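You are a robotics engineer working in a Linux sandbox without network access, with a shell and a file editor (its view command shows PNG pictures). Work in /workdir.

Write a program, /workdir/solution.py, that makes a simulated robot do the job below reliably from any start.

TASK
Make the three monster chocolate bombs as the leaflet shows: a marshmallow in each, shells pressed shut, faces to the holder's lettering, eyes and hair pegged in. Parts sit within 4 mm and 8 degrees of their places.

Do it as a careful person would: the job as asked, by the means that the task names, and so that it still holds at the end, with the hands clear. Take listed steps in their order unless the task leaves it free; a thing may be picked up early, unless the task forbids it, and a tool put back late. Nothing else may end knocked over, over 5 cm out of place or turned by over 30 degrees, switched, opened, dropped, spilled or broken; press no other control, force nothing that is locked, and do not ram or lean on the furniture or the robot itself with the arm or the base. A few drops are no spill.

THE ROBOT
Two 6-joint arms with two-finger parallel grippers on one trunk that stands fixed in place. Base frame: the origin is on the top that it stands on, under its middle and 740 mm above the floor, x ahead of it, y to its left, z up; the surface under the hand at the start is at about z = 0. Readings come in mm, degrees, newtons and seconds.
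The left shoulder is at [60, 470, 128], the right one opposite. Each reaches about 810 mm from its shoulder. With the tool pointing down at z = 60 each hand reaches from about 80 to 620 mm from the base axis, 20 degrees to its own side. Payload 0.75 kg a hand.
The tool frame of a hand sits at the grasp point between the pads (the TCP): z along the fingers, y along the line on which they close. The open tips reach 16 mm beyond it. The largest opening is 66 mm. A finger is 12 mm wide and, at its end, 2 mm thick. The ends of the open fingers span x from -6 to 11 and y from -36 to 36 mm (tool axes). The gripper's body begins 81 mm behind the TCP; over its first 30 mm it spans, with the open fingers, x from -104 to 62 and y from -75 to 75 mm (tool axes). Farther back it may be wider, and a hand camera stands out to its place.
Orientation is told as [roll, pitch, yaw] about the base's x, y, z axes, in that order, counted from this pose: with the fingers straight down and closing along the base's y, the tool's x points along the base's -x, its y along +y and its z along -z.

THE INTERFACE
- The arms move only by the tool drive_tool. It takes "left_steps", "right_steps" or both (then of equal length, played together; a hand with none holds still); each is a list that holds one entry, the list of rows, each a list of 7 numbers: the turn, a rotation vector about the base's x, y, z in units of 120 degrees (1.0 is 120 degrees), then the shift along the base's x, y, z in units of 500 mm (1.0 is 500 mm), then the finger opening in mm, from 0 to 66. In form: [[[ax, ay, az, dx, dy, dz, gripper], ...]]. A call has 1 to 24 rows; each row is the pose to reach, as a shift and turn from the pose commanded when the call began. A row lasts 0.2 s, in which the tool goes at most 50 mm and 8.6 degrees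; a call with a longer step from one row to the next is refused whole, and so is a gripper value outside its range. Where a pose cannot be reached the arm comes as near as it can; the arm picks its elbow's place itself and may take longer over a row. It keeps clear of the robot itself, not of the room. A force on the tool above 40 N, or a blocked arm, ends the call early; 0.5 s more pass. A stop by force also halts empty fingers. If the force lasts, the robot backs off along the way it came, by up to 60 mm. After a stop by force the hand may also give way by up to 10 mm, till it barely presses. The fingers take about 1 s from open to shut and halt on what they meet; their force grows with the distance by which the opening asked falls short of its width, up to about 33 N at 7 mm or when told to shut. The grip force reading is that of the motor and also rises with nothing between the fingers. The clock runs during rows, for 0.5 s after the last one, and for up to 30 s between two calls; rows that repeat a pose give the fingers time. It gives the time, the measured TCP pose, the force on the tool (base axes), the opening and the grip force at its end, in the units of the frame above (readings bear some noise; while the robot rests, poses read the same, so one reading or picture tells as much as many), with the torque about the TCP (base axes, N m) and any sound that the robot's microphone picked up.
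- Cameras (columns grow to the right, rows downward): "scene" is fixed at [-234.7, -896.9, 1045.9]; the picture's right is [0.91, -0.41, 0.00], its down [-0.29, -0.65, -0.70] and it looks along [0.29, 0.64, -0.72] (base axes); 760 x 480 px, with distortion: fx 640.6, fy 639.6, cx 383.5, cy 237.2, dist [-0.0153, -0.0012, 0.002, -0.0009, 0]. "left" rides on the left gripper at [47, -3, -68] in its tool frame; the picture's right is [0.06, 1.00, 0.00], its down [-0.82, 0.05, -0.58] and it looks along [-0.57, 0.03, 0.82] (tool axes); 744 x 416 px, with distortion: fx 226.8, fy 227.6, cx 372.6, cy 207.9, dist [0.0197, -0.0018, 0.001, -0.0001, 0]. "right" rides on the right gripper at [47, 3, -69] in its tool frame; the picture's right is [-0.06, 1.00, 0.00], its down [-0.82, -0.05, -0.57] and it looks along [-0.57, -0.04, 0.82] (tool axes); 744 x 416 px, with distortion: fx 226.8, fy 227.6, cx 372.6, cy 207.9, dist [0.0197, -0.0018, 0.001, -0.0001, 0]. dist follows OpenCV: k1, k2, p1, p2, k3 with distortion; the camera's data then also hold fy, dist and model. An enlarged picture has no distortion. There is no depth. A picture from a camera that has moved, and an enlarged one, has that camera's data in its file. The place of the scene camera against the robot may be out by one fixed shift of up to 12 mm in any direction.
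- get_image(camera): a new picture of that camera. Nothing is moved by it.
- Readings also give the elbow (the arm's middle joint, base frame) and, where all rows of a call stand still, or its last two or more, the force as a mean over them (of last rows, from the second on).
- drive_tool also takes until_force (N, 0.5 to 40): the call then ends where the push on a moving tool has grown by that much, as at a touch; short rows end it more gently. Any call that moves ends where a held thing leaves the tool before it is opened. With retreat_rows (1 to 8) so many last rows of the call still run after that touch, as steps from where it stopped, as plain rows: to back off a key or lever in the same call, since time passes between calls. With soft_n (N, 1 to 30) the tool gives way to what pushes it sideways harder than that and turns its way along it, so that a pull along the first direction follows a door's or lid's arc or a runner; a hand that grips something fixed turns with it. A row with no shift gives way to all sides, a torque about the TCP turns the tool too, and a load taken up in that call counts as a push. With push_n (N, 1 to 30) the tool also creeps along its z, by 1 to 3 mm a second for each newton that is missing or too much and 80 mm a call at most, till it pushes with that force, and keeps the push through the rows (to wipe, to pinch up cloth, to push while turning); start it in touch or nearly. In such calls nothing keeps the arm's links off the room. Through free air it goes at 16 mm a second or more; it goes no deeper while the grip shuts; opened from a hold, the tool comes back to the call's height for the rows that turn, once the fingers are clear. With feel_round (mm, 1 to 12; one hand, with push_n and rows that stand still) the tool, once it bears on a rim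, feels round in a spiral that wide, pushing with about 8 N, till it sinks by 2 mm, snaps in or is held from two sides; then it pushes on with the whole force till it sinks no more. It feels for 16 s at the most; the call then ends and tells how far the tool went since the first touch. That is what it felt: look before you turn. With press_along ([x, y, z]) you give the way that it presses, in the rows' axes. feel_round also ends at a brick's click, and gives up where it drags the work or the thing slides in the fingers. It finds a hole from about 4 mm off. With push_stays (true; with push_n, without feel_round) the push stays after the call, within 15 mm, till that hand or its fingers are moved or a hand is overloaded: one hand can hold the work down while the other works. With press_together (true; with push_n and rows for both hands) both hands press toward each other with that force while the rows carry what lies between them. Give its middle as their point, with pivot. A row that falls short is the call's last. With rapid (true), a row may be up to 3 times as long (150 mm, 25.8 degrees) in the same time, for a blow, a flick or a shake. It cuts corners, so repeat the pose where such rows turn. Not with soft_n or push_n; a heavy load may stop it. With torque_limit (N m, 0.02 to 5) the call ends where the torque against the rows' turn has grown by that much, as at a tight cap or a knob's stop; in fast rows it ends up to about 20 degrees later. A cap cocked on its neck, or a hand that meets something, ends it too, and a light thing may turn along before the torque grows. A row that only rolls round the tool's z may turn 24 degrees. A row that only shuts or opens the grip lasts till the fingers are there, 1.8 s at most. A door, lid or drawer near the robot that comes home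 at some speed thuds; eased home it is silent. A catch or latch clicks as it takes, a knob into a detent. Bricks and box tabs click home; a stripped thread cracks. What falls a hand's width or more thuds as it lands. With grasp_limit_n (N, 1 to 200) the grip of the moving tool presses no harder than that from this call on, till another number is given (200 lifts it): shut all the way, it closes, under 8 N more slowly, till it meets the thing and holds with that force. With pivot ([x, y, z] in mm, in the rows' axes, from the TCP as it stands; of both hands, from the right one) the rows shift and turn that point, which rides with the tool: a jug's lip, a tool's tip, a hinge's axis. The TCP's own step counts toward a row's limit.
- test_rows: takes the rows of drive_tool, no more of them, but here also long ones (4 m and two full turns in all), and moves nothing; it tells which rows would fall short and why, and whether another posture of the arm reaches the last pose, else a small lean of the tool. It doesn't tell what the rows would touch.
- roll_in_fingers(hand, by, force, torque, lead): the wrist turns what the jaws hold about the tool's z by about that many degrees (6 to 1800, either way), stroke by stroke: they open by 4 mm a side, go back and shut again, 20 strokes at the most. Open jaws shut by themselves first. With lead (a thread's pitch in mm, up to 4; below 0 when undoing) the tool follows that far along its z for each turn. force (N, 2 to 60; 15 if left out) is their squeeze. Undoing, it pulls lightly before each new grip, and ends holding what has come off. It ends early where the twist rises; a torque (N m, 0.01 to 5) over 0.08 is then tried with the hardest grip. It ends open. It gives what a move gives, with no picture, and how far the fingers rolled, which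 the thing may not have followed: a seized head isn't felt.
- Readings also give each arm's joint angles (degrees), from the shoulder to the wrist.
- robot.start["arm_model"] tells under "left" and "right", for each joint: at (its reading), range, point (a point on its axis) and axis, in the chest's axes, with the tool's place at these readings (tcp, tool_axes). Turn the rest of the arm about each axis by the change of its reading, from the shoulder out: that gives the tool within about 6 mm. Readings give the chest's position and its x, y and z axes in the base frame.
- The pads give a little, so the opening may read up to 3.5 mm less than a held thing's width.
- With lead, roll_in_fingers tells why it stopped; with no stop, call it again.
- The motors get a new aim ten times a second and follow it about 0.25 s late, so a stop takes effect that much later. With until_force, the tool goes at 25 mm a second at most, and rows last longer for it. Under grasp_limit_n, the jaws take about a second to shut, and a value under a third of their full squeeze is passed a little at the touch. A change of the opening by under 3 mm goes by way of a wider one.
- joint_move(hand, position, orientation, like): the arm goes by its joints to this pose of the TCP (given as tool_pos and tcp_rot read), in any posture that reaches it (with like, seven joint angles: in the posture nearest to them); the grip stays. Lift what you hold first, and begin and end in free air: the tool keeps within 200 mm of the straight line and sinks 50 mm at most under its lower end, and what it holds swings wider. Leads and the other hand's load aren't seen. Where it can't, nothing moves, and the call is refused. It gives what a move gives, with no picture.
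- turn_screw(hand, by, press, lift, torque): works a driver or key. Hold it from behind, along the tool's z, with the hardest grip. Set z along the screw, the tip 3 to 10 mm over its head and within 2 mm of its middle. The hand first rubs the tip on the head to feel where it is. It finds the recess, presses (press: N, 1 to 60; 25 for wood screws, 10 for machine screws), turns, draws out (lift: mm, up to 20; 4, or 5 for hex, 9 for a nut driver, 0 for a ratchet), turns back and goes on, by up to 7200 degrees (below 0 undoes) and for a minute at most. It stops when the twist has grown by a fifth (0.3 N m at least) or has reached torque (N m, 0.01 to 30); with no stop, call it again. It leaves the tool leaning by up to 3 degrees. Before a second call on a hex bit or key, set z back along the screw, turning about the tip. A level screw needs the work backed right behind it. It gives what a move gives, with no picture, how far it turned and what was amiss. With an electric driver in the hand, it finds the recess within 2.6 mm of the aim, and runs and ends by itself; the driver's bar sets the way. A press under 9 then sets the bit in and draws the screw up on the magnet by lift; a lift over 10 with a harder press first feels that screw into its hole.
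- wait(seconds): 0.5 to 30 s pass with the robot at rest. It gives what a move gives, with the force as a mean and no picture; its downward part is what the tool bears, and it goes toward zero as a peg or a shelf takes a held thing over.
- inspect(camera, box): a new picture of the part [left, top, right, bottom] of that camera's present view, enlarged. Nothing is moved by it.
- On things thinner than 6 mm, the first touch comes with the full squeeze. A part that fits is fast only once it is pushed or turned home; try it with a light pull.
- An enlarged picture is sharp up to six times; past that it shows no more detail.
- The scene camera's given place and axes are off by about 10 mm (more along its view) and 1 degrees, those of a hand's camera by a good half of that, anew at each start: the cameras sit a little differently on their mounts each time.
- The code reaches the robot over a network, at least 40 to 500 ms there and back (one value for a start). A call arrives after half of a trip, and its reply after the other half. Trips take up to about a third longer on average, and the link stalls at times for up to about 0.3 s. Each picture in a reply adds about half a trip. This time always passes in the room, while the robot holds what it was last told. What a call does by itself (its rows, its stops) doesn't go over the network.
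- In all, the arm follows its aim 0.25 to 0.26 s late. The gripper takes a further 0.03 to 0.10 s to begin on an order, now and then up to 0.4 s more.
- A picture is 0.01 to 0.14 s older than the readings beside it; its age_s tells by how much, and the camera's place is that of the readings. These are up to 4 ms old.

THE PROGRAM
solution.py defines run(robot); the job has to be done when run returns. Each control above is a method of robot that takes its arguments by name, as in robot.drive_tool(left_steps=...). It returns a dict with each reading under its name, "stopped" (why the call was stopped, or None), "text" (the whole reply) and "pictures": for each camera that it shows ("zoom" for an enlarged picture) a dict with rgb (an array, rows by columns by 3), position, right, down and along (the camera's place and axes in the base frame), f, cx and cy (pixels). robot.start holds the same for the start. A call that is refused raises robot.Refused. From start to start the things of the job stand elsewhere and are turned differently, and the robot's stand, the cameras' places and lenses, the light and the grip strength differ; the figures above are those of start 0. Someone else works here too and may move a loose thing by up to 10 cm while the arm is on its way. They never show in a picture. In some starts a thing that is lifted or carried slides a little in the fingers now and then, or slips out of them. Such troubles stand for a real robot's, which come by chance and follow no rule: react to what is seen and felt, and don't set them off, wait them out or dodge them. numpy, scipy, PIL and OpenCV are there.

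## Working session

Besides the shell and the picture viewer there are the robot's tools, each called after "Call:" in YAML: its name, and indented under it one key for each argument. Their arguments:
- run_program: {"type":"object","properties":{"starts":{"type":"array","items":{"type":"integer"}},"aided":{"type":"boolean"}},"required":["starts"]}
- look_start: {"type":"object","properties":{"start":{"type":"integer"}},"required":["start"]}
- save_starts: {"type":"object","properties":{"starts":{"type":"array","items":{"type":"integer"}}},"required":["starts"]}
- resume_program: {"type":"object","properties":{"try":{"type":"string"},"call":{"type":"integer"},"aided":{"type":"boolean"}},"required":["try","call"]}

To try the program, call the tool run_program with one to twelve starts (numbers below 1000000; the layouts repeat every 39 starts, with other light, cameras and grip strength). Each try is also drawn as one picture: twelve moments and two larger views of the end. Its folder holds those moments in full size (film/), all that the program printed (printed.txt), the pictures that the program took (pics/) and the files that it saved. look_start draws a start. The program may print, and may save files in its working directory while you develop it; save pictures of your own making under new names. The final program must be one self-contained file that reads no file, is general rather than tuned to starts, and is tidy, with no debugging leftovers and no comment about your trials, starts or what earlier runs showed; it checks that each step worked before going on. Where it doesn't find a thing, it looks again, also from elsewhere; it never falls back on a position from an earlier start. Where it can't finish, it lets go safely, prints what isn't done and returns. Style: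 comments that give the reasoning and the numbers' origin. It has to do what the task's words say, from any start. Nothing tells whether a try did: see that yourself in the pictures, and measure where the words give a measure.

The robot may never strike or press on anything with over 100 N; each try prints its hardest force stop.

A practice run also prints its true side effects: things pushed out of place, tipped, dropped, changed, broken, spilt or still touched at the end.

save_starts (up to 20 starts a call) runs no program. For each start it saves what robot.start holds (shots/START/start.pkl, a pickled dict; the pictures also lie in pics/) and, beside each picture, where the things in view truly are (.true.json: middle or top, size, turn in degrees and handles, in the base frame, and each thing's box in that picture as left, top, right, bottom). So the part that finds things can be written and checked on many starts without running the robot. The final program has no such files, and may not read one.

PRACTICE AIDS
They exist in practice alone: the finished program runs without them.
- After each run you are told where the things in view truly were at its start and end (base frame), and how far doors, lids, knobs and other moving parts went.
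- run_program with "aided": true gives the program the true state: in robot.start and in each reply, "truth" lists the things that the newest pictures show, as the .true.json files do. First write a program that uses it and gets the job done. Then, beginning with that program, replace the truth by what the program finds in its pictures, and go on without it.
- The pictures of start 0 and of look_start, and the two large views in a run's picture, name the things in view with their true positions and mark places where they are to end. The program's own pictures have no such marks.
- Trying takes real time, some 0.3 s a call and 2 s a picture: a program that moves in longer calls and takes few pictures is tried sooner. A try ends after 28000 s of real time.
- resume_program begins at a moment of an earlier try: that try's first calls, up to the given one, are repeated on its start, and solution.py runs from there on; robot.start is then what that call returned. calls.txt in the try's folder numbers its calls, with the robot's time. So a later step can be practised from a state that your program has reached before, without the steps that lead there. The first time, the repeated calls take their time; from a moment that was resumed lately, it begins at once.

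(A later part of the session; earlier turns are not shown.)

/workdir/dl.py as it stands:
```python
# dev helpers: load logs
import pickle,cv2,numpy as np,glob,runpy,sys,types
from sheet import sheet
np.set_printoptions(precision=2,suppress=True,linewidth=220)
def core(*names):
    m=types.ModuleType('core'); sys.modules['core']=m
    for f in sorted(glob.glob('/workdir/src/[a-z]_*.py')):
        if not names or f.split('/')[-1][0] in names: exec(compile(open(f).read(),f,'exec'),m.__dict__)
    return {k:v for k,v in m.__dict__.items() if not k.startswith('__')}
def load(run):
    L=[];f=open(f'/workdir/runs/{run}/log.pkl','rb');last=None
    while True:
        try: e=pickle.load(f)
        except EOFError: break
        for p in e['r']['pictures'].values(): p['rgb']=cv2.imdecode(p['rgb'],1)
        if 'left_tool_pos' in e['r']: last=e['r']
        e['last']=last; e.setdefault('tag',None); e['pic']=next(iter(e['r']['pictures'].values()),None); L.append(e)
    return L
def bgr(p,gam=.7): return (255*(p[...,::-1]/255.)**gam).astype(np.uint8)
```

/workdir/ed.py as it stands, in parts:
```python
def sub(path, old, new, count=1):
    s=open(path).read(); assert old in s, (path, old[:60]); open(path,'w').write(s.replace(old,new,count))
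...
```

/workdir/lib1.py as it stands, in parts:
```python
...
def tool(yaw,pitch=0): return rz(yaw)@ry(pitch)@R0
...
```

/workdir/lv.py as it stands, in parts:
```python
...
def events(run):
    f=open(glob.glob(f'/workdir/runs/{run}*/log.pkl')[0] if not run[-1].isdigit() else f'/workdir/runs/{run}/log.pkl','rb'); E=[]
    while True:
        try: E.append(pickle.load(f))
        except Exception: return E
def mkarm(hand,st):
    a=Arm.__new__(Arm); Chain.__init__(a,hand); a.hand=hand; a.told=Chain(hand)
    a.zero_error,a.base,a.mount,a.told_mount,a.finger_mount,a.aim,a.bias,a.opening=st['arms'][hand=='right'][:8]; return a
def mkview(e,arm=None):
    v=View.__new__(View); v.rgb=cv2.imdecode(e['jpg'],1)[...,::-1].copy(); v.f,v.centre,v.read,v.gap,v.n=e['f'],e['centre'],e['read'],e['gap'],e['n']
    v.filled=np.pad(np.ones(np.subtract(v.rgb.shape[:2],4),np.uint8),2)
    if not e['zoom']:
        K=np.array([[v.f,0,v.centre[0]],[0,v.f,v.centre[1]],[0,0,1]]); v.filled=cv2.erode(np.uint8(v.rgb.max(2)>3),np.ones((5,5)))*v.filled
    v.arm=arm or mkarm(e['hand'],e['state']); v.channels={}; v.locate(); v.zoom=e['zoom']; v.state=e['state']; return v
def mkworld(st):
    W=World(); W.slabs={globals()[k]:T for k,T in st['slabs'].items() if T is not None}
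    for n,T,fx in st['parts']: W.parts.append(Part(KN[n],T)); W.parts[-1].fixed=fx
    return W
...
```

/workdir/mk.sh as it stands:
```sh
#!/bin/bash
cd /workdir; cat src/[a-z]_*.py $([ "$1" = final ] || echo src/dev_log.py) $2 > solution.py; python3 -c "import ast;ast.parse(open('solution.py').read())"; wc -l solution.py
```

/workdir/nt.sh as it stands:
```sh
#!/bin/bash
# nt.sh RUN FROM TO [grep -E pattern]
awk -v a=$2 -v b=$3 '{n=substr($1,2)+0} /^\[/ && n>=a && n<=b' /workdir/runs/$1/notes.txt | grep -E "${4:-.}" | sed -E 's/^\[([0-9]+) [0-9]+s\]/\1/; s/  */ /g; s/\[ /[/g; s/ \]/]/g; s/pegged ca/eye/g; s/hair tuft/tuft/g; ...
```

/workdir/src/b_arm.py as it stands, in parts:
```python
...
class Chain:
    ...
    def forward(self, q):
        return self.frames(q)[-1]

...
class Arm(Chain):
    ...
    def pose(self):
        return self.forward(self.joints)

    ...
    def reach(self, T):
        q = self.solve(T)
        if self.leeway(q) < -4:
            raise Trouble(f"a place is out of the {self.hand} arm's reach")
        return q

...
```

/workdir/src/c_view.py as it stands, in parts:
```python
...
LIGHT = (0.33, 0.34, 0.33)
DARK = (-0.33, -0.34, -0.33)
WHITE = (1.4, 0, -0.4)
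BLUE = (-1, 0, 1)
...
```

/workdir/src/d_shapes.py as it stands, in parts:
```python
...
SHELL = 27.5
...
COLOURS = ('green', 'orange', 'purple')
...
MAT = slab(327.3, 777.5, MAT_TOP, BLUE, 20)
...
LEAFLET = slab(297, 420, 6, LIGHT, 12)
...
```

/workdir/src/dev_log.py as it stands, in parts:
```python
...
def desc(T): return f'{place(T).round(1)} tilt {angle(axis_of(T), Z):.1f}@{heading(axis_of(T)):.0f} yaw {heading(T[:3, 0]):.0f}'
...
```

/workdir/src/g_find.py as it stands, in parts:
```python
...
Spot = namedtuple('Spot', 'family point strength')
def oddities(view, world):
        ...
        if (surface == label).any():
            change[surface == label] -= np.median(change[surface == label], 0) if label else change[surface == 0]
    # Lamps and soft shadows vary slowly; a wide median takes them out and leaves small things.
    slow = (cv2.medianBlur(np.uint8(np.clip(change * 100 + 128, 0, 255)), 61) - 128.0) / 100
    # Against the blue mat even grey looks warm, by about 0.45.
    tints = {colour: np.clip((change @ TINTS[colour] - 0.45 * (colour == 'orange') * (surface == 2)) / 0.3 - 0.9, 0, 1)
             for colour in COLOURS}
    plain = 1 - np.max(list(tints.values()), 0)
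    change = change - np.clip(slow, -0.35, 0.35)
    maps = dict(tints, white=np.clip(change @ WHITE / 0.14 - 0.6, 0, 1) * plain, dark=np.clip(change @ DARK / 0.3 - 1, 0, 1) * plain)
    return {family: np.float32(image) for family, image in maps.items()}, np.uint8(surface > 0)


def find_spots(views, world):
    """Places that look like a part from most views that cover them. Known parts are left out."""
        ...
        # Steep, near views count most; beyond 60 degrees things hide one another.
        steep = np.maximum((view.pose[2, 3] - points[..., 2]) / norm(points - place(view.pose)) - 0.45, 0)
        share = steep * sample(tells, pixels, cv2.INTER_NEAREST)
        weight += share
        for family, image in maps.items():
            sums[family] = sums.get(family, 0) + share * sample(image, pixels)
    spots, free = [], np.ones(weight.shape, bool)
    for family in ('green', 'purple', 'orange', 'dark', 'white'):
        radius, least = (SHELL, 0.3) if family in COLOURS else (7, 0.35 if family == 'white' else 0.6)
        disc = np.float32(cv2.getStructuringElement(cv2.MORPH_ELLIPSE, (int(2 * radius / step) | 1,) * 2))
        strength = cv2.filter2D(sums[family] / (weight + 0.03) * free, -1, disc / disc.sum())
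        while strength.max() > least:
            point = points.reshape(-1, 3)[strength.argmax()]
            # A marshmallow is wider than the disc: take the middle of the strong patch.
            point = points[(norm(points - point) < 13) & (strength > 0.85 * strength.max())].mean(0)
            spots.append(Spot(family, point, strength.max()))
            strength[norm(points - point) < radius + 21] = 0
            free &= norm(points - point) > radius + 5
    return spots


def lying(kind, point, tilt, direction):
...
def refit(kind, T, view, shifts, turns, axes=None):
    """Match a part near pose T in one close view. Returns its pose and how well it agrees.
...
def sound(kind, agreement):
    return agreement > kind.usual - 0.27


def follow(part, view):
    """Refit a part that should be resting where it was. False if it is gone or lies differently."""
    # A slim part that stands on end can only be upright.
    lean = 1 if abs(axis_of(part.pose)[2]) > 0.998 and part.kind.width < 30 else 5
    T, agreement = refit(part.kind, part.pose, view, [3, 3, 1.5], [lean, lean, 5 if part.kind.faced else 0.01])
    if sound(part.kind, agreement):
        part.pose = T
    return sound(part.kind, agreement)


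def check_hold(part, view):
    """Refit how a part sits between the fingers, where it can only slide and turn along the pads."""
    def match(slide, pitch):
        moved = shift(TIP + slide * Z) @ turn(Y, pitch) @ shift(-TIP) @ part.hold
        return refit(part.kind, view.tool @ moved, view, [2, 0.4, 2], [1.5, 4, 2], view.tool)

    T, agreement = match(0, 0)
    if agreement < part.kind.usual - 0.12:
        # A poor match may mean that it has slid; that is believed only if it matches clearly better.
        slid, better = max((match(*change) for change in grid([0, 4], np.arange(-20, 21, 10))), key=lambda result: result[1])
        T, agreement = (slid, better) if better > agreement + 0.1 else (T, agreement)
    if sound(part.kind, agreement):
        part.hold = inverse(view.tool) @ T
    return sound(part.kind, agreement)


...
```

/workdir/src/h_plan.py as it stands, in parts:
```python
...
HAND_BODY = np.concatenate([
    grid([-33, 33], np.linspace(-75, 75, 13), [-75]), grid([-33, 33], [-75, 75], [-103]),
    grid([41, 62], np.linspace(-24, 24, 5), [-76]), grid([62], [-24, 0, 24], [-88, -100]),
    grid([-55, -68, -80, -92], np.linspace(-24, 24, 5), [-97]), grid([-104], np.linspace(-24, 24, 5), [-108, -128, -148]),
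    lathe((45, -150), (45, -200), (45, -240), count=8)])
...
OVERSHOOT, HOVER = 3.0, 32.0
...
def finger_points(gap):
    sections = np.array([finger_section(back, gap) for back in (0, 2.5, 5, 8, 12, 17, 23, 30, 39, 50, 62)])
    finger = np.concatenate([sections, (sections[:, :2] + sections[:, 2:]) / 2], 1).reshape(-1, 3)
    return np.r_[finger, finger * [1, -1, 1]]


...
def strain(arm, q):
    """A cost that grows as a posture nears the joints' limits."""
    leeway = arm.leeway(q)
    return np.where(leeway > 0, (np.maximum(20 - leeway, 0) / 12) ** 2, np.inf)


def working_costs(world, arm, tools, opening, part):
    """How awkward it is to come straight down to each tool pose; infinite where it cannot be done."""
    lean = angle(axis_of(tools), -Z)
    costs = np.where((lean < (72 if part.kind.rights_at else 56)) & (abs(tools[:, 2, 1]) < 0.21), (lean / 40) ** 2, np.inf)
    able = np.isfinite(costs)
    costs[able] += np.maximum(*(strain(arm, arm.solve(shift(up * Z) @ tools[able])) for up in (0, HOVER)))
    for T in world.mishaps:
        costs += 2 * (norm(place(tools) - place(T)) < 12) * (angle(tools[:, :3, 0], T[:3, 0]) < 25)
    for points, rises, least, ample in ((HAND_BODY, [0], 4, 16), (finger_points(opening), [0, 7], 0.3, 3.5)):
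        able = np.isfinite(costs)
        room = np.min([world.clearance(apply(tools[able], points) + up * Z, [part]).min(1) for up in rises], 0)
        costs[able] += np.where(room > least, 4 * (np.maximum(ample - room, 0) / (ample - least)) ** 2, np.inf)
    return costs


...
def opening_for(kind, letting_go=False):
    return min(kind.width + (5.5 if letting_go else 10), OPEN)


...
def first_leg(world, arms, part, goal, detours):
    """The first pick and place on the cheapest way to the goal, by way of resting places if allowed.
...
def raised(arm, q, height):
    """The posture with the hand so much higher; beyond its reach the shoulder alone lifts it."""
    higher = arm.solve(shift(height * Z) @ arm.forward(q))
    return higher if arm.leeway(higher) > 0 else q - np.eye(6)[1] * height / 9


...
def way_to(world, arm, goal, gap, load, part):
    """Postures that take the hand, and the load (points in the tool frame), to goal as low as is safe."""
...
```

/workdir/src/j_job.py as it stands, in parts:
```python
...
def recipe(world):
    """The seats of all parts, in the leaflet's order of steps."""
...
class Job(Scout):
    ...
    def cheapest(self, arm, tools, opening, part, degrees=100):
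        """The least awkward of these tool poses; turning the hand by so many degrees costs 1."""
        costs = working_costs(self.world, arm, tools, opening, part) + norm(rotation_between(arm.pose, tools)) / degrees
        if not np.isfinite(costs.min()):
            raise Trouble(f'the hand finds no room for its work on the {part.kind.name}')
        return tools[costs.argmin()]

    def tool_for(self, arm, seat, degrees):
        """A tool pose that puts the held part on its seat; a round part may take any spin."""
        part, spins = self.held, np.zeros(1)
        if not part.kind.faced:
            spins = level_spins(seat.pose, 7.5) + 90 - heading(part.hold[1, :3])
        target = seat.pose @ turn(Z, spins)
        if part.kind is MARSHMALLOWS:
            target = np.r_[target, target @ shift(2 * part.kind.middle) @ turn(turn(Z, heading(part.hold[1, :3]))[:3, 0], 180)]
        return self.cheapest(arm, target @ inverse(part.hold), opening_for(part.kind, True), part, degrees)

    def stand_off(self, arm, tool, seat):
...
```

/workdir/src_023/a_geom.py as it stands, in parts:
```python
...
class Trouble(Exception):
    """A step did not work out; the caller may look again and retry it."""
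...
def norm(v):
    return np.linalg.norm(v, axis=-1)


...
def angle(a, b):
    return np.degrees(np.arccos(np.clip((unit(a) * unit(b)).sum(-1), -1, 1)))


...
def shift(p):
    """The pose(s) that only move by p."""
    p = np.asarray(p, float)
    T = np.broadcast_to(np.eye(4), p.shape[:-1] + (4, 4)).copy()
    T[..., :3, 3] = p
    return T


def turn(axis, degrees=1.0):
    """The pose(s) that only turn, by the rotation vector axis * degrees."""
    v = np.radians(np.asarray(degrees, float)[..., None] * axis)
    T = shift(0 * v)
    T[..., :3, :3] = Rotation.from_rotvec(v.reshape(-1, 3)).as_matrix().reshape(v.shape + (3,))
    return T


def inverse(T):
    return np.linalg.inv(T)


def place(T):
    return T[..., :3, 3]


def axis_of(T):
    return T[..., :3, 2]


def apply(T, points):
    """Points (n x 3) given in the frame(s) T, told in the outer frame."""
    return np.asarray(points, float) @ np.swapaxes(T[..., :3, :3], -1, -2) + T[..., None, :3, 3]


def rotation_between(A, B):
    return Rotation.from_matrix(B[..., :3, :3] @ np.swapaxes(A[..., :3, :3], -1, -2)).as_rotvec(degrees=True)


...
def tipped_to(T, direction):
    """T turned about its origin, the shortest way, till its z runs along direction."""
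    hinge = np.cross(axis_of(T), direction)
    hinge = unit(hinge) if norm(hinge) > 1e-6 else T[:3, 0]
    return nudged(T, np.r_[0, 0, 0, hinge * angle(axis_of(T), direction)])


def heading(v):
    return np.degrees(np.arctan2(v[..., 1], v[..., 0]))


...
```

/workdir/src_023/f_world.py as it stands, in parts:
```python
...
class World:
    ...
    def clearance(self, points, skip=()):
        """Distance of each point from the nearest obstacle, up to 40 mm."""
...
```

```bash
cd /workdir; W=200 ./nt.sh 027_start31 160 205 | grep -v "^[0-9]* spots"; echo;  W=200 ./nt.sh 027_start31 478 510 | grep -v "^[0-9]* spots"; echo; W=200 ./nt.sh 027_start18 83 190 "id dark|-> tuft|id white|-> (eye|mm)|follow|TROU|PLAN" | head -70; python3 lv.py 027_start7 160 511 513 515 523 525
```

```text
162 descend 4 miss [-0 0.6 -0.6] rot 0.6 F [1 -3 1]
165 truth oB[290 9 38] t0 y7;
165 follow oB 0.85 ok moved [-0.5 1.5 1 0.1 -0.5 0] [295.4 13.1 27.3] tilt 0.5@-169 yaw -180
165 PLAN pB [480 298 18] tilt 36 cost 0.4 left lean 22 to goal [296.6 -73.4 26.3] tilt 0.0@0 yaw -180 0.1s
167 truth pB[476 293 18] t36 y-14;
167 follow pB 0.92 ok moved [0.2 0.5 0.6 1.6 0.7 -1.2] [473.5 298.6 9.5] tilt 36.9@-2 yaw -3
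170 descend 3 miss [-0 0 0.4] rot 0.8 F [2 -0 3]
171 grip 53.5
172 TROUBLE there is no free way for the left hand
172 DO put_back
173 grip 53.5
178 descend 3 miss [-0.3 -0.1 -0.3] rot 0.2 F [-1 -0 1]
183 truth pB[476 294 18] t36 y-15;
183 id p [480 298 9] 1 pB/36:0.89 pB/19:0.83 pB/19:0.83
185 truth pB[476 294 18] t36 y-15;
185 id p [480 298 9] 2 pB/36:0.81 pB/36:0.81 pB/36:0.80
185 -> pB [480.5 299 18.8] tilt 36.3@-2 yaw -7
185 PLAN pB [481 299 19] tilt 36 cost 0.6 left lean 22 to goal [296.6 -73.4 26.3] tilt 0.0@0 yaw -180 0.1s
185 TROUBLE there is no free way for the left hand
186 PLAN pB [481 299 19] tilt 36 cost 1 left lean 16 to goal [296.6 -73.4 26.3] tilt 0.0@0 yaw -180 0.1s
188 truth pB[476 294 18] t36 y-15;
188 follow pB 0.92 ok moved [0.1 0.2 -0.6 -0.7 -0.1 0.5] [473.8 299.4 9] tilt 36.2@-0 yaw -7
191 descend 3 miss [-0.2 0.2 0.1] rot 0.9 F [1 -2 2]
192 grip 53.8
195 truth pB[328 -86 75] t2 y-6;
195 hold pB 0.74 ok gap 53.4 moved [1.6 0.8 -1 0.1 -2.2 -0.4] [336.1 -82.2 62.1] tilt 2.6@165 yaw -5
198 descend 3 miss [0.1 -0.6 0.7] rot 0.7 F [2 -5 -1]
201 truth pB[289 -76 38] t0 y-6;
201 follow pB 0.93 ok moved [-1.5 1 0.2 -0.3 -0.2 -0] [295 -72.6 26.5] tilt 0.4@126 yaw -180
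201 PLAN mm [427 85 22] tilt 0 cost 0 left lean 0 to goal [295.5 97.7 35.3] tilt 0.0@0 yaw -180 1.8s
203 truth mm[421 80 22] t0 y-78;
203 follow mm 1 ok moved [-0.7 -0.3 1.5 -0.3 -0.2 0] [426.3 84.7 13.4] tilt 0.4@114 yaw -1

480 truth eye[285 -68 78] t0 y-105; eye[284 -87 78] t0 y40; pB[288 -77 38] t0 y-5; mm[286 -77 45] t0 y25;
480 covered eye True
480 PLAN tuft [103 -286 12] tilt 180 cost 14.3 left lean 52 via [428.4 350.8 19.3] tilt 90.0@90 yaw 90 3.3s
484 truth tuft[96 -288 12] t180 y79;
484 follow tuft 0.81 ok moved [0.5 -0.9 -1.2 0.6 0.1 0] [103.3 -286.6 21.8] tilt 179.4@96 yaw -156
487 descend 3 miss [-0.1 0.6 -1.2] rot 1.7 F [0 -2 2]
488 grip 13.5
492 truth tuft[422 317 47] t92 y9;
492 hold tuft 0.66 ok gap 13.5 first 0.56 moved [0.7 -1.1 0.9 8.8 0.5 -0.2] [425.9 309.9 48.1] tilt 82.2@89 yaw 177
492 TROUBLE the hand finds no room for its work on the tuft
492 DO put_back
493 grip 13.5
499 descend 3 miss [0.6 -0.1 -0.1] rot 1.6 F [-1 1 2]
506 truth tuft[96 -287 12] t180 y81;
506 id dark [103 -286 8] 1 tuft/180:0.81 tuft/52:0.60 tuft/88:0.49
506 -> tuft [102.2 -285.3 11.4] tilt 179.8@-55 yaw 172
506 PLAN tuft [102 -285 11] tilt 180 cost 15.6 right lean 45 via [181.2 -125.7 19.3] tilt 90.0@90 yaw 90 3.7s
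508 truth tuft[96 -287 12] t180 y81;
508 follow tuft 0.73 ok moved [0.3 -0.1 -2.7 -0 -0.1 0] [102.5 -285.4 20] tilt 179.7@-35 yaw 172

83 id white [411 -98 21] 1 mm/0:0.96 mm/99:0.67 eye/124:0.25
85 id white [236 -154 21] 1 eye/0:0.84 eye/121:0.79 eye/100:0.52
87 id white [236 -154 21] 2 eye/0:0.86 eye/122:0.52 eye/90:0.41
87 -> eye [236.8 -153.9 20.9] tilt 0.3@-54 yaw 4
90 id white [368 -249 21] 1 eye/180:0.93 eye/125:0.80 eye/72:0.72
92 id white [368 -249 21] 2 eye/124:0.73 eye/180:0.51 eye/92:0.48
92 -> eye [369.2 -251.7 21.1] tilt 123.9@121 yaw -65
94 id dark [423 -276 21] 1 tuft/0:0.66 tuft/63:0.50 tuft/180:0.47
96 id white [491 -249 9] 1 mm/89:0.90 eye/124:0.36 eye/42:0.31
98 id white [445 -364 21] 1 eye/0:0.83 eye/76:0.72 eye/118:0.71
100 id white [445 -364 21] 2 eye/0:0.83 mm/87:0.35 eye/123:0.27
100 -> eye [442.6 -364.1 22.1] tilt 0.4@109 yaw 5
102 id white [371 -369 21] 1 eye/0:0.85 eye/120:0.77 eye/98:0.51
104 id white [371 -369 21] 2 eye/0:0.88 eye/57:0.30 eye/120:0.28
104 -> eye [370.7 -369.5 21.8] tilt 0.3@63 yaw 4
106 id dark [305 -372 21] 1 tuft/0:0.72 tuft/70:0.59 tuft/86:0.51
108 id dark [305 -372 21] 2 tuft/0:0.73 tuft/180:0.44
110 id white [289 -317 21] 1 eye/0:0.85 eye/84:0.56 mm/94:0.31
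110 -> eye [287.8 -315.6 20.9] tilt 0.2@101 yaw 4
112 id dark [398 -258 21] 1 tuft/84:0.51 tuft/56:0.47 tuft/180:0.46
114 id dark [398 -258 21] 2 tuft/87:0.50 tuft/54:0.29 tuft/180:0.25
116 id white [144 -331 21] 1 mm/0:0.91 mm/89:0.65 eye/124:0.37
118 id white [85 -183 9] 1 eye/126:0.74 eye/180:0.50 eye/0:0.47
120 id white [85 -183 9] 2 eye/128:0.56 eye/97:0.50 eye/180:0.38
123 id white [85 -183 9] 3 eye/180:0.69 eye/127:0.43 eye/56:0.38
123 -> eye [83.9 -183.3 8.2] tilt 179.9@-135 yaw -169
134 PLAN gB [104 107 11] tilt 0 cost 0 left lean 0 to goal [285.7 94.4 26.3] tilt 0.0@0 yaw -180 0.2s
136 follow gB 0.93 ok moved [-0.8 0.1 0.3 -1 0.2 -0] [103 106.7 0.1] tilt 0.7@108 yaw 7
149 follow gB 0.95 ok moved [-1 0.4 0.7 -0.3 0.8 -0] [284.6 94.7 27] tilt 0.9@19 yaw -180
149 PLAN oB [120 236 17] tilt 40 cost 0.5 left lean 17 to goal [286.2 9.3 26.3] tilt 0.0@0 yaw -180 0.2s
151 follow oB 0.96 ok moved [-1.1 0.6 0.4 0.1 1.7 0.1] [126.1 236.8 8.7] tilt 37.9@-179 yaw 176
164 follow oB 0.77 ok moved [-0.4 0.4 1.5 0.9 0.3 0] [286.2 9.4 27.8] tilt 0.9@-73 yaw -179
164 PLAN pB [396 45 24] tilt 1 cost 0.3 left lean 14 to goal [287.4 -76 26.3] tilt 0.0@0 yaw -179 0.2s
166 follow pB 0.99 ok moved [0.1 -0.6 0.5 1.1 -0.1 -0] [396 44 12.8] tilt 0.7@-70 yaw 2
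181 follow pB 0.92 ok moved [-0.4 -0.2 0.7 0 -0.1 0] [286.4 -76 27] tilt 0.1@-179 yaw -180
181 PLAN mm [144 -333 22] tilt 0 cost 0.4 right lean 15 to goal [284.7 94.8 35.3] tilt 0.0@0 yaw -180 1.8s
185 follow mm 0.08 BAD moved [-1.6 1.2 0.2 -0.2 -0.2 0] [142.3 -331.4 11.7] tilt 0.4@110 yaw -7
185 TROUBLE the mm is no longer where it was
188 id white [144 -333 21] 1 mm/88:0.19 eye/124:0.17 eye/87:0.14
```

View /workdir/v/s1.png

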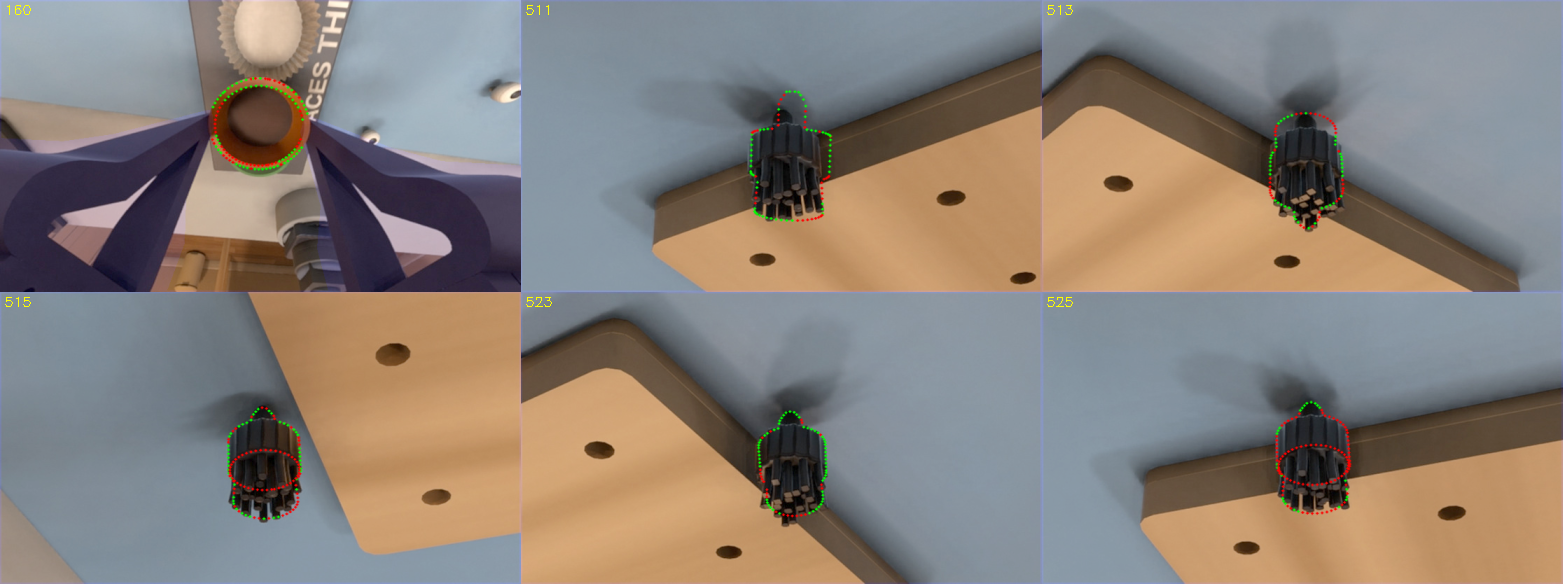

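```bash
cd /workdir; cat > t56.py <<'E'
from lv import *
E=events('027_start31')
e=[e for e in E if e['what']=='plan' and e['n']==185][0]; st=e['state']
W=mkworld(st); arms=[mkarm(h,st) for h in ('left','right')]
for a,s in zip(arms,st['arms']): a.lead,a.read,a.gap=s[8:]
seats=recipe(W)
for s,i in zip(seats,st['seats']): s.part=None if i is None else W.parts[i]
part=[p for p in W.parts if p.kind.name.startswith('purple bo')][0]
W.mishaps=[]
for k in range(2):
    leg=first_leg(W,arms,part,seats[2],False); arm=leg.arm; tool=part.pose@leg.grasp; W.mishaps.append(tool)
    goal=arm.reach(shift(HOVER*Z)@tool); print(desc(tool) if 0 else place(tool), heading(tool[:3,0]), goal, arm.joints)
    points=np.r_[HAND_BODY,finger_points(65)]
    for h in (0,10,20,30,40,60):
        q=raised(arm,goal,h); T=arm.forward(q); c=W.clearance(apply(T,points),[part]); print(h,place(T).round(),c.min().round(1),points[c.argmin()], apply(T,points)[:,2].min().round())
    try: print(way_to(W,arm,goal,65,np.zeros((0,3)),part))
    except Trouble as t: print(t)
print(W.slabs[LEAFLET], apply(W.slabs[LEAFLET],LEAFLET.points).round())
E
python3 t56.py
```

```text
[494.71 298.56  38.11] -166.36129920445828 [ 19.98  41.84  58.08   3.16 101.5   31.98] [ 17.22  20.18  83.54  -0.15  75.91 -73.19]
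0 [495. 299.  70.] 5.3 [ -33.  -75. -103.] 50.0
10 [495. 299.  80.] 2.0 [ -33.  -75. -103.] 60.0
20 [495. 299.  90.] 2.0 [ -33.  -75. -103.] 70.0
30 [495. 299. 100.] 4.2 [ -33.  -75. -103.] 80.0
40 [495. 299. 110.] 6.5 [-33. -75. -75.] 90.0
60 [495. 299. 130.] 15.3 [-33. -75. -75.] 110.0
there is no free way for the left hand
[488.32 297.01  40.52] 13.638700795541764 [  20.37   40.37   60.29    3.3   100.74 -147.67] [ 17.22  20.18  83.54  -0.15  75.91 -73.19]
0 [488. 297.  73.] 0.5 [  33.   75. -103.] 50.0
10 [488. 297.  83.] 0.9 [  33.   75. -103.] 60.0
20 [488. 297.  93.] 3.4 [ 33.  75. -75.] 70.0
30 [488. 297. 103.] 7.4 [ 33.  75. -75.] 80.0
40 [488. 297. 113.] 12.0 [ 33.  75. -75.] 90.0
60 [488. 297. 133.] 21.6 [ 33.  75. -75.] 110.0
[array([ 17.22,  20.18,  83.54,  -0.15,  75.91, -73.19]), array([  20.37,   39.82,   58.88,    3.32,  102.69, -147.56]), array([  20.37,   40.37,   60.29,    3.3 ,  100.74, -147.67])]
[[  0.48  -0.01  -0.87 561.13]
 [  0.     1.    -0.01  12.76]
 [  0.87   0.     0.48 135.88]
 [  0.     0.     0.     1.  ]] [[ 490. -198.    6.]
 [ 490. -198.    6.]
 [ 488.  222.    6.]
 [ 488.  222.    6.]
 [ 634. -197.  266.]
 [ 634. -197.  266.]
 [ 632.  223.  266.]
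 [ 632.  223.  266.]]
```

```bash
cd /workdir; cp -r src src_027; cat ed.py; python3 - <<'E'
from ed import *
sub('g_find', """    change = change - np.clip(slow, -0.35, 0.35)
    maps = dict(tints, white=np.clip(change @ WHITE / 0.14 - 0.6, 0, 1) * plain, dark=np.clip(change @ DARK / 0.3 - 1, 0, 1) * plain)
""", """    change = change - np.clip(slow, -0.35, 0.35)
    # The wooden board is as red as a white part, but less blue by about 0.45.
    white = np.where(surface == 3, change @ BLUE / 0.2, change @ WHITE / 0.14)
    maps = dict(tints, white=np.clip(white - 0.6, 0, 1) * plain, dark=np.clip(change @ DARK / 0.3 - 1, 0, 1) * plain)
""")
sub('g_find', """    # A slim part that stands on end can only be upright.
    lean = 1 if abs(axis_of(part.pose)[2]) > 0.998 and part.kind.width < 30 else 5
    T, agreement = refit(part.kind, part.pose, view, [3, 3, 1.5], [lean, lean, 5 if part.kind.faced else 0.01])
    if sound(part.kind, agreement):
        part.pose = T
    return sound(part.kind, agreement)
""", """    kind, T, turns, axes = part.kind, part.pose, [5, 5, 5 if part.kind.faced else 0.01], None
    tilt = angle(axis_of(T), Z)
    rest = 90 * round(tilt / 90)
    if kind.width < 30 and abs(tilt - rest) < 6:
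        # A slim part that stands or lies on a flat top is exactly upright or level, whichever way it points.
        T = tipped_to(T @ shift(kind.middle), axis_of(turn(Z, heading(axis_of(T))) @ turn(Y, rest))) @ shift(-kind.middle)
        turns, axes = [0.7, 0.7, 5 if rest == 90 else 0.01], np.eye(4)
    T, agreement = refit(kind, T, view, [3, 3, 1.5], turns, axes)
    if sound(kind, agreement):
        part.pose = T
    return sound(kind, agreement)
""")
sub('h_plan', """    \"\"\"A cost that grows as a posture nears the joints' limits.\"\"\"
    leeway = arm.leeway(q)
    return np.where(leeway > 0, (np.maximum(20 - leeway, 0) / 12) ** 2, np.inf)
""", """    \"\"\"A cost that grows as a posture nears the joints' limits, or the last 25 mm of the arm's reach.\"\"\"
    leeway = arm.leeway(q)
    return np.where(leeway > 0, (np.maximum(20 - leeway, 0) / 12) ** 2 + np.maximum(48 - q[..., 2], 0) / 12, np.inf)
""")
sub('h_plan', "((HAND_BODY, [0], 4, 16),", "((HAND_BODY, [0, 20, 40], 4, 16),")
sub('j_job', """        return self.cheapest(arm, target @ inverse(part.hold), opening_for(part.kind, True), part, degrees)
""", """        # At the end of its reach the hand may have to leave the part a little aslant; it settles when let go.
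        for slants in ([0], [-4, 4], [-9, 9] if seat.base is MAT else [-6, 6]):
            holds = shift(place(part.hold)) @ turn(Y, slants) @ shift(-place(part.hold)) @ part.hold
            with suppress(Trouble):
                return self.cheapest(arm, np.concatenate(target @ inverse(holds)[:, None]), opening_for(part.kind, True), part, degrees)
        raise Trouble(f'the hand finds no way to put the {part.kind.name} down')
""")
E
grep -n "mishaps" src/*.py
```

```text
def sub(path, old, new, count=1):
    s=open(path).read(); assert old in s, (path, old[:60]); open(path,'w').write(s.replace(old,new,count))
def between(path,a,b,new):
    s=open(path).read(); i=s.index(a); j=s.index(b,i) if b else len(s); open(path,'w').write(s[:i]+new+s[j:])
src/f_world.py:37:    spots are places yet to be examined; mishaps are tool poses at which something went wrong.
src/f_world.py:41:        self.slabs, self.parts, self.spots, self.mishaps = {}, [], [], []
src/h_plan.py:43:    for T in world.mishaps:
src/j_job.py:226:                self.world.mishaps.append(tool)
src/j_job.py:248:        self.world.mishaps.append(tool)
src/j_job.py:299:                self.world.mishaps.append(tool)
src/j_job.py:370:                self.world.mishaps.append(tool)Traceback (most recent call last):
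  File "<stdin>", line 2, in <module>
  File "/workdir/ed.py", line 2, in sub
    s=open(path).read(); assert old in s, (path, old[:60]); open(path,'w').write(s.replace(old,new,count))
      ~~~~^^^^^^
FileNotFoundError: [Errno 2] No such file or directory: 'g_find'
```

```bash
cd /workdir; cat > ed.py <<'E'
def full(p): return p if '.' in p else f'/workdir/src/{p}.py'
def sub(path, old, new, count=1):
    path=full(path); s=open(path).read(); assert old in s, (path, old[:60]); open(path,'w').write(s.replace(old,new,count))
def between(path,a,b,new):
    path=full(path); s=open(path).read(); i=s.index(a); j=s.index(b,i) if b else len(s); open(path,'w').write(s[:i]+new+s[j:])
E
python3 - <<'E'
from ed import *
sub('g_find', """    change = change - np.clip(slow, -0.35, 0.35)
    maps = dict(tints, white=np.clip(change @ WHITE / 0.14 - 0.6, 0, 1) * plain, dark=np.clip(change @ DARK / 0.3 - 1, 0, 1) * plain)
""", """    change = change - np.clip(slow, -0.35, 0.35)
    # The wooden board is as red as a white part, but less blue by about 0.45.
    white = np.where(surface == 3, change @ BLUE / 0.2, change @ WHITE / 0.14)
    maps = dict(tints, white=np.clip(white - 0.6, 0, 1) * plain, dark=np.clip(change @ DARK / 0.3 - 1, 0, 1) * plain)
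""")
between('g_find', "    # A slim part that stands on end", "\n\ndef check_hold", """    kind, T, turns, axes = part.kind, part.pose, [5, 5, 5 if part.kind.faced else 0.01], None
    tilt = angle(axis_of(T), Z)
    rest = 90 * round(tilt / 90)
    if kind.width < 30 and abs(tilt - rest) < 6:
        # A slim part that stands or lies on a flat top is exactly upright or level, whichever way it points.
        T = tipped_to(T @ shift(kind.middle), axis_of(turn(Z, heading(axis_of(T))) @ turn(Y, rest))) @ shift(-kind.middle)
        turns, axes = [0.7, 0.7, 5 if rest == 90 else 0.01], np.eye(4)
    T, agreement = refit(kind, T, view, [3, 3, 1.5], turns, axes)
    if sound(kind, agreement):
        part.pose = T
    return sound(kind, agreement)
""")
sub('h_plan', """    \"\"\"A cost that grows as a posture nears the joints' limits.\"\"\"
    leeway = arm.leeway(q)
    return np.where(leeway > 0, (np.maximum(20 - leeway, 0) / 12) ** 2, np.inf)
""", """    \"\"\"A cost that grows as a posture nears the joints' limits, or the last 25 mm of the arm's reach.\"\"\"
    leeway = arm.leeway(q)
    return np.where(leeway > 0, (np.maximum(20 - leeway, 0) / 12) ** 2 + np.maximum(48 - q[..., 2], 0) / 12, np.inf)
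""")
sub('h_plan', "((HAND_BODY, [0], 4, 16),", "((HAND_BODY, [0, 20, 40], 4, 16),")
sub('j_job', """        return self.cheapest(arm, target @ inverse(part.hold), opening_for(part.kind, True), part, degrees)
""", """        # At the end of its reach the hand may have to leave the part a little aslant; it settles when let go.
        for slants in ([0], [-4, 4], [-9, 9] if seat.base is MAT else [-6, 6]):
            holds = shift(place(part.hold)) @ turn(Y, slants) @ shift(-place(part.hold)) @ part.hold
            with suppress(Trouble):
                return self.cheapest(arm, np.concatenate(target @ inverse(holds)[:, None]), opening_for(part.kind, True), part, degrees)
        raise Trouble(f'the hand finds no way to put the {part.kind.name} down')
""")
sub('j_job', """        costs = working_costs(self.world, arm, tools, opening, part) + norm(rotation_between(arm.pose, tools)) / degrees
        if not np.isfinite(costs.min()):
""", """        turns = norm(rotation_between(arm.pose, tools))
        costs = working_costs(self.world, arm, tools, opening, part) + turns / degrees
        if not np.isfinite(costs.min()):
            self.world.mishaps.append(tools[turns.argmin()])
""")
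E
cat > t57.py <<'E'
# recall of spots against the truth, on the logged survey views
from lv import *
import re
for run in sys.argv[1:]:
    E=events(run); pl=[e for e in E if e['what']=='plan'][0]; st=pl['state']
    n0=[e for e in E if e['what']=='identify'][0]['n']
    W=mkworld(st); parts=W.parts; W.parts=[]
    arms={h:mkarm(h,st) for h in ('left','right')}
    views=[mkview(e,arms[e['hand']]) for e in E if e['what']=='view' and not e['zoom'] and e['n']<n0]
    sp=find_spots(views,W)
    print(run,*[f"{s.family[0]}{s.strength:.2f}"+('' if min(norm((p.centre-s.point)[:2]) for p in parts)<12 else str(s.point.round().astype(int))) for s in sp])
E
python3 t57.py 027_start6 027_start7 027_start14 027_start18 027_start31 027_start36 026_start1 026_start5
```

```text
027_start6 g0.92 g0.39 p0.98 p0.44 o0.95 o0.81 d0.99 d0.97 d0.97 w0.98 w0.97 w0.91 w0.90[ 321 -238   34] w0.81 w0.79 w0.78 w0.78 w0.49 w0.41[ 341 -183   34] w0.39[ 206 -182   21] w0.35[ 341 -215   34]
027_start7 g0.96 g0.50 p0.98 p0.56 o0.97 o0.76 d0.98 d0.97 d0.91 w0.98 w0.94 w0.94 w0.89 w0.85 w0.83 w0.82 w0.80 w0.58 w0.48[ 344 -176   34] w0.40[ 209 -234   21] w0.39[ 209 -277   21] w0.38[ 209 -198   21] w0.36[ 349 -214   21]
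027_start14 g0.96 g0.46[403   6  21] p0.91 p0.51 o0.96 o0.77 d0.99 d0.98 d0.96 w0.98 w0.97 w0.90 w0.90 w0.85 w0.82 w0.79 w0.76 w0.74 w0.39[ 338 -172   21] w0.38[ 209 -181   34] w0.38[ 212 -298   34] w0.37[ 343 -222   34]
027_start18 g0.97 g0.44 p0.98 p0.55 o0.96 o0.83 d0.98 d0.97 d0.92 w0.98 w0.97 w0.94 w0.87 w0.84 w0.80 w0.80 w0.79 w0.75 w0.40[ 337 -181   34] w0.38[ 205 -180   34] w0.37[ 209 -303   21] w0.37[ 338 -218   34] w0.35[ 340 -250   21]
027_start31 g0.97 g0.50 p0.96 p0.74 o0.96 o0.78 d0.97 d0.96 d0.94 d0.64[395  13  21] w0.94 w0.93 w0.92 w0.80 w0.79 w0.75 w0.49 w0.48 w0.44 w0.41[ 347 -276   34] w0.41[ 342 -171   21] w0.41[ 347 -236   34] w0.36[ 347 -201   34]
027_start36 g0.96 g0.46 p0.99 p0.52 o0.96 o0.77 d0.98 d0.96 d0.95 w0.98 w0.82 w0.76 w0.76 w0.75 w0.72 w0.71 w0.61 w0.48 w0.41[ 203 -183   34] w0.40[ 479 -253    9] w0.36[ 335 -297   34] w0.36[ 335 -192   34] w0.35[ 335 -228   34] w0.35[ 335 -262   34]
026_start1 g0.95 g0.60 p0.98 p0.46 o0.95 o0.81 d0.98 d0.98 d0.97 w0.95 w0.84 w0.79 w0.78 w0.77 w0.76 w0.75 w0.75 w0.73 w0.38[ 201 -182   34] w0.38[ 332 -303   21] w0.37[ 200 -272   34] w0.35[ 334 -180   34]
026_start5 g0.94 g0.41 p0.95 p0.45 o0.96 o0.85 d0.98 d0.98 d0.96 w0.97 w0.96 w0.95 w0.92 w0.88 w0.83 w0.81 w0.43[ 205 -178   34] w0.42[ 201 -251   21] w0.42 w0.41 w0.40[ 337 -180   34] w0.39[ 201 -280   21] w0.38[ 336 -292   34] w0.38[ 201 -216   21] w0.37[ 337 -232   34]
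```

```bash
cd /workdir; python3 - <<'E'
from ed import *
sub('g_find', """    # The wooden board is as red as a white part, but less blue by about 0.45.
    white = np.where(surface == 3, change @ BLUE / 0.2, change @ WHITE / 0.14)
""", """    # The wooden board is as red as a white part, but less blue by about 0.45 and darker by 0.25.
    white = np.where(surface == 3, np.minimum(change @ BLUE / 0.2, change @ LIGHT / 0.11), change @ WHITE / 0.14)
""")
E
python3 t57.py 027_start6 027_start7 027_start14 027_start18 027_start31 027_start36 026_start1 026_start5; ./mk.sh
```

```text
027_start6 g0.92 g0.39 p0.98 p0.44 o0.95 o0.81 d0.99 d0.97 d0.97 w0.98 w0.97 w0.91 w0.81 w0.79 w0.78 w0.78 w0.61[ 321 -238   34] w0.49
027_start7 g0.96 g0.50 p0.98 p0.56 o0.97 o0.76 d0.98 d0.97 d0.91 w0.98 w0.94 w0.94 w0.89 w0.85 w0.83 w0.82 w0.80 w0.58
027_start14 g0.96 g0.46[403   6  21] p0.91 p0.51 o0.96 o0.77 d0.99 d0.98 d0.96 w0.98 w0.97 w0.90 w0.90 w0.85 w0.82 w0.79 w0.76 w0.74
027_start18 g0.97 g0.44 p0.98 p0.55 o0.96 o0.83 d0.98 d0.97 d0.92 w0.98 w0.97 w0.94 w0.87 w0.84 w0.80 w0.80 w0.79 w0.75
027_start31 g0.97 g0.50 p0.96 p0.74 o0.96 o0.78 d0.97 d0.96 d0.94 d0.64[395  13  21] w0.94 w0.93 w0.92 w0.80 w0.79 w0.75 w0.49 w0.48 w0.44
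027_start36 g0.96 g0.46 p0.99 p0.52 o0.96 o0.77 d0.98 d0.96 d0.95 w0.98 w0.82 w0.76 w0.76 w0.75 w0.72 w0.71 w0.61 w0.48 w0.40[ 479 -253    9]
026_start1 g0.95 g0.60 p0.98 p0.46 o0.95 o0.81 d0.98 d0.98 d0.97 w0.95 w0.84 w0.79 w0.78 w0.77 w0.76 w0.75 w0.75 w0.73
026_start5 g0.94 g0.41 p0.95 p0.45 o0.96 o0.85 d0.98 d0.98 d0.96 w0.97 w0.96 w0.95 w0.92 w0.88 w0.83 w0.81 w0.42 w0.41
2193 solution.py
```

```bash
cd /workdir; python3 - <<'E'
from ed import *
sub('g_find', """        radius, least = (SHELL, 0.3) if family in COLOURS else (7, 0.35 if family == 'white' else 0.6)
""", """        radius, sure = (SHELL, 0.3) if family in COLOURS else (7, 0.35 if family == 'white' else 0.6)
""")
sub('g_find', "while strength.max() > least:", "while strength.max() > 0.7 * sure:")
sub('g_find', """            spots.append(Spot(family, point, strength.max()))
            strength[norm(points - point) < radius + 21] = 0
            free &= norm(points - point) > radius + 5
""", """            spots.append(Spot(family, point, strength.max()))
            # Only a sure spot keeps the other families off its place.
            if strength.max() > sure:
                free &= norm(points - point) > radius + 5
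            strength[norm(points - point) < radius + 21] = 0
""")
E
python3 t57.py 027_start6 027_start36 026_start5; ./mk.sh
```

```text
027_start6 g0.92 g0.39 g0.22 p0.98 p0.44 p0.25[121 245   9] o0.95 o0.81 d0.99 d0.97 d0.97 d0.43[ 297 -172   21] w0.98 w0.97 w0.91 w0.81 w0.79 w0.78 w0.78 w0.61[ 321 -238   34] w0.49
027_start36 g0.96 g0.46 g0.25 p0.99 p0.52 o0.96 o0.77 d0.98 d0.96 d0.95 d0.44[129  70   9] d0.43[399 297  21] w0.98 w0.82 w0.76 w0.76 w0.75 w0.72 w0.71 w0.61 w0.48 w0.40[ 479 -253    9] w0.28[ 464 -362    9] w0.27[109 334   9]
026_start5 g0.94 g0.41 g0.29 p0.95 p0.45 p0.25[498 391   9] o0.96 o0.85 o0.21[477 265   9] d0.98 d0.98 d0.96 w0.97 w0.96 w0.95 w0.92 w0.88 w0.83 w0.81 w0.42 w0.41 w0.27[ 21 218   9] w0.26[ 23 -98   9]
2195 solution.py
```

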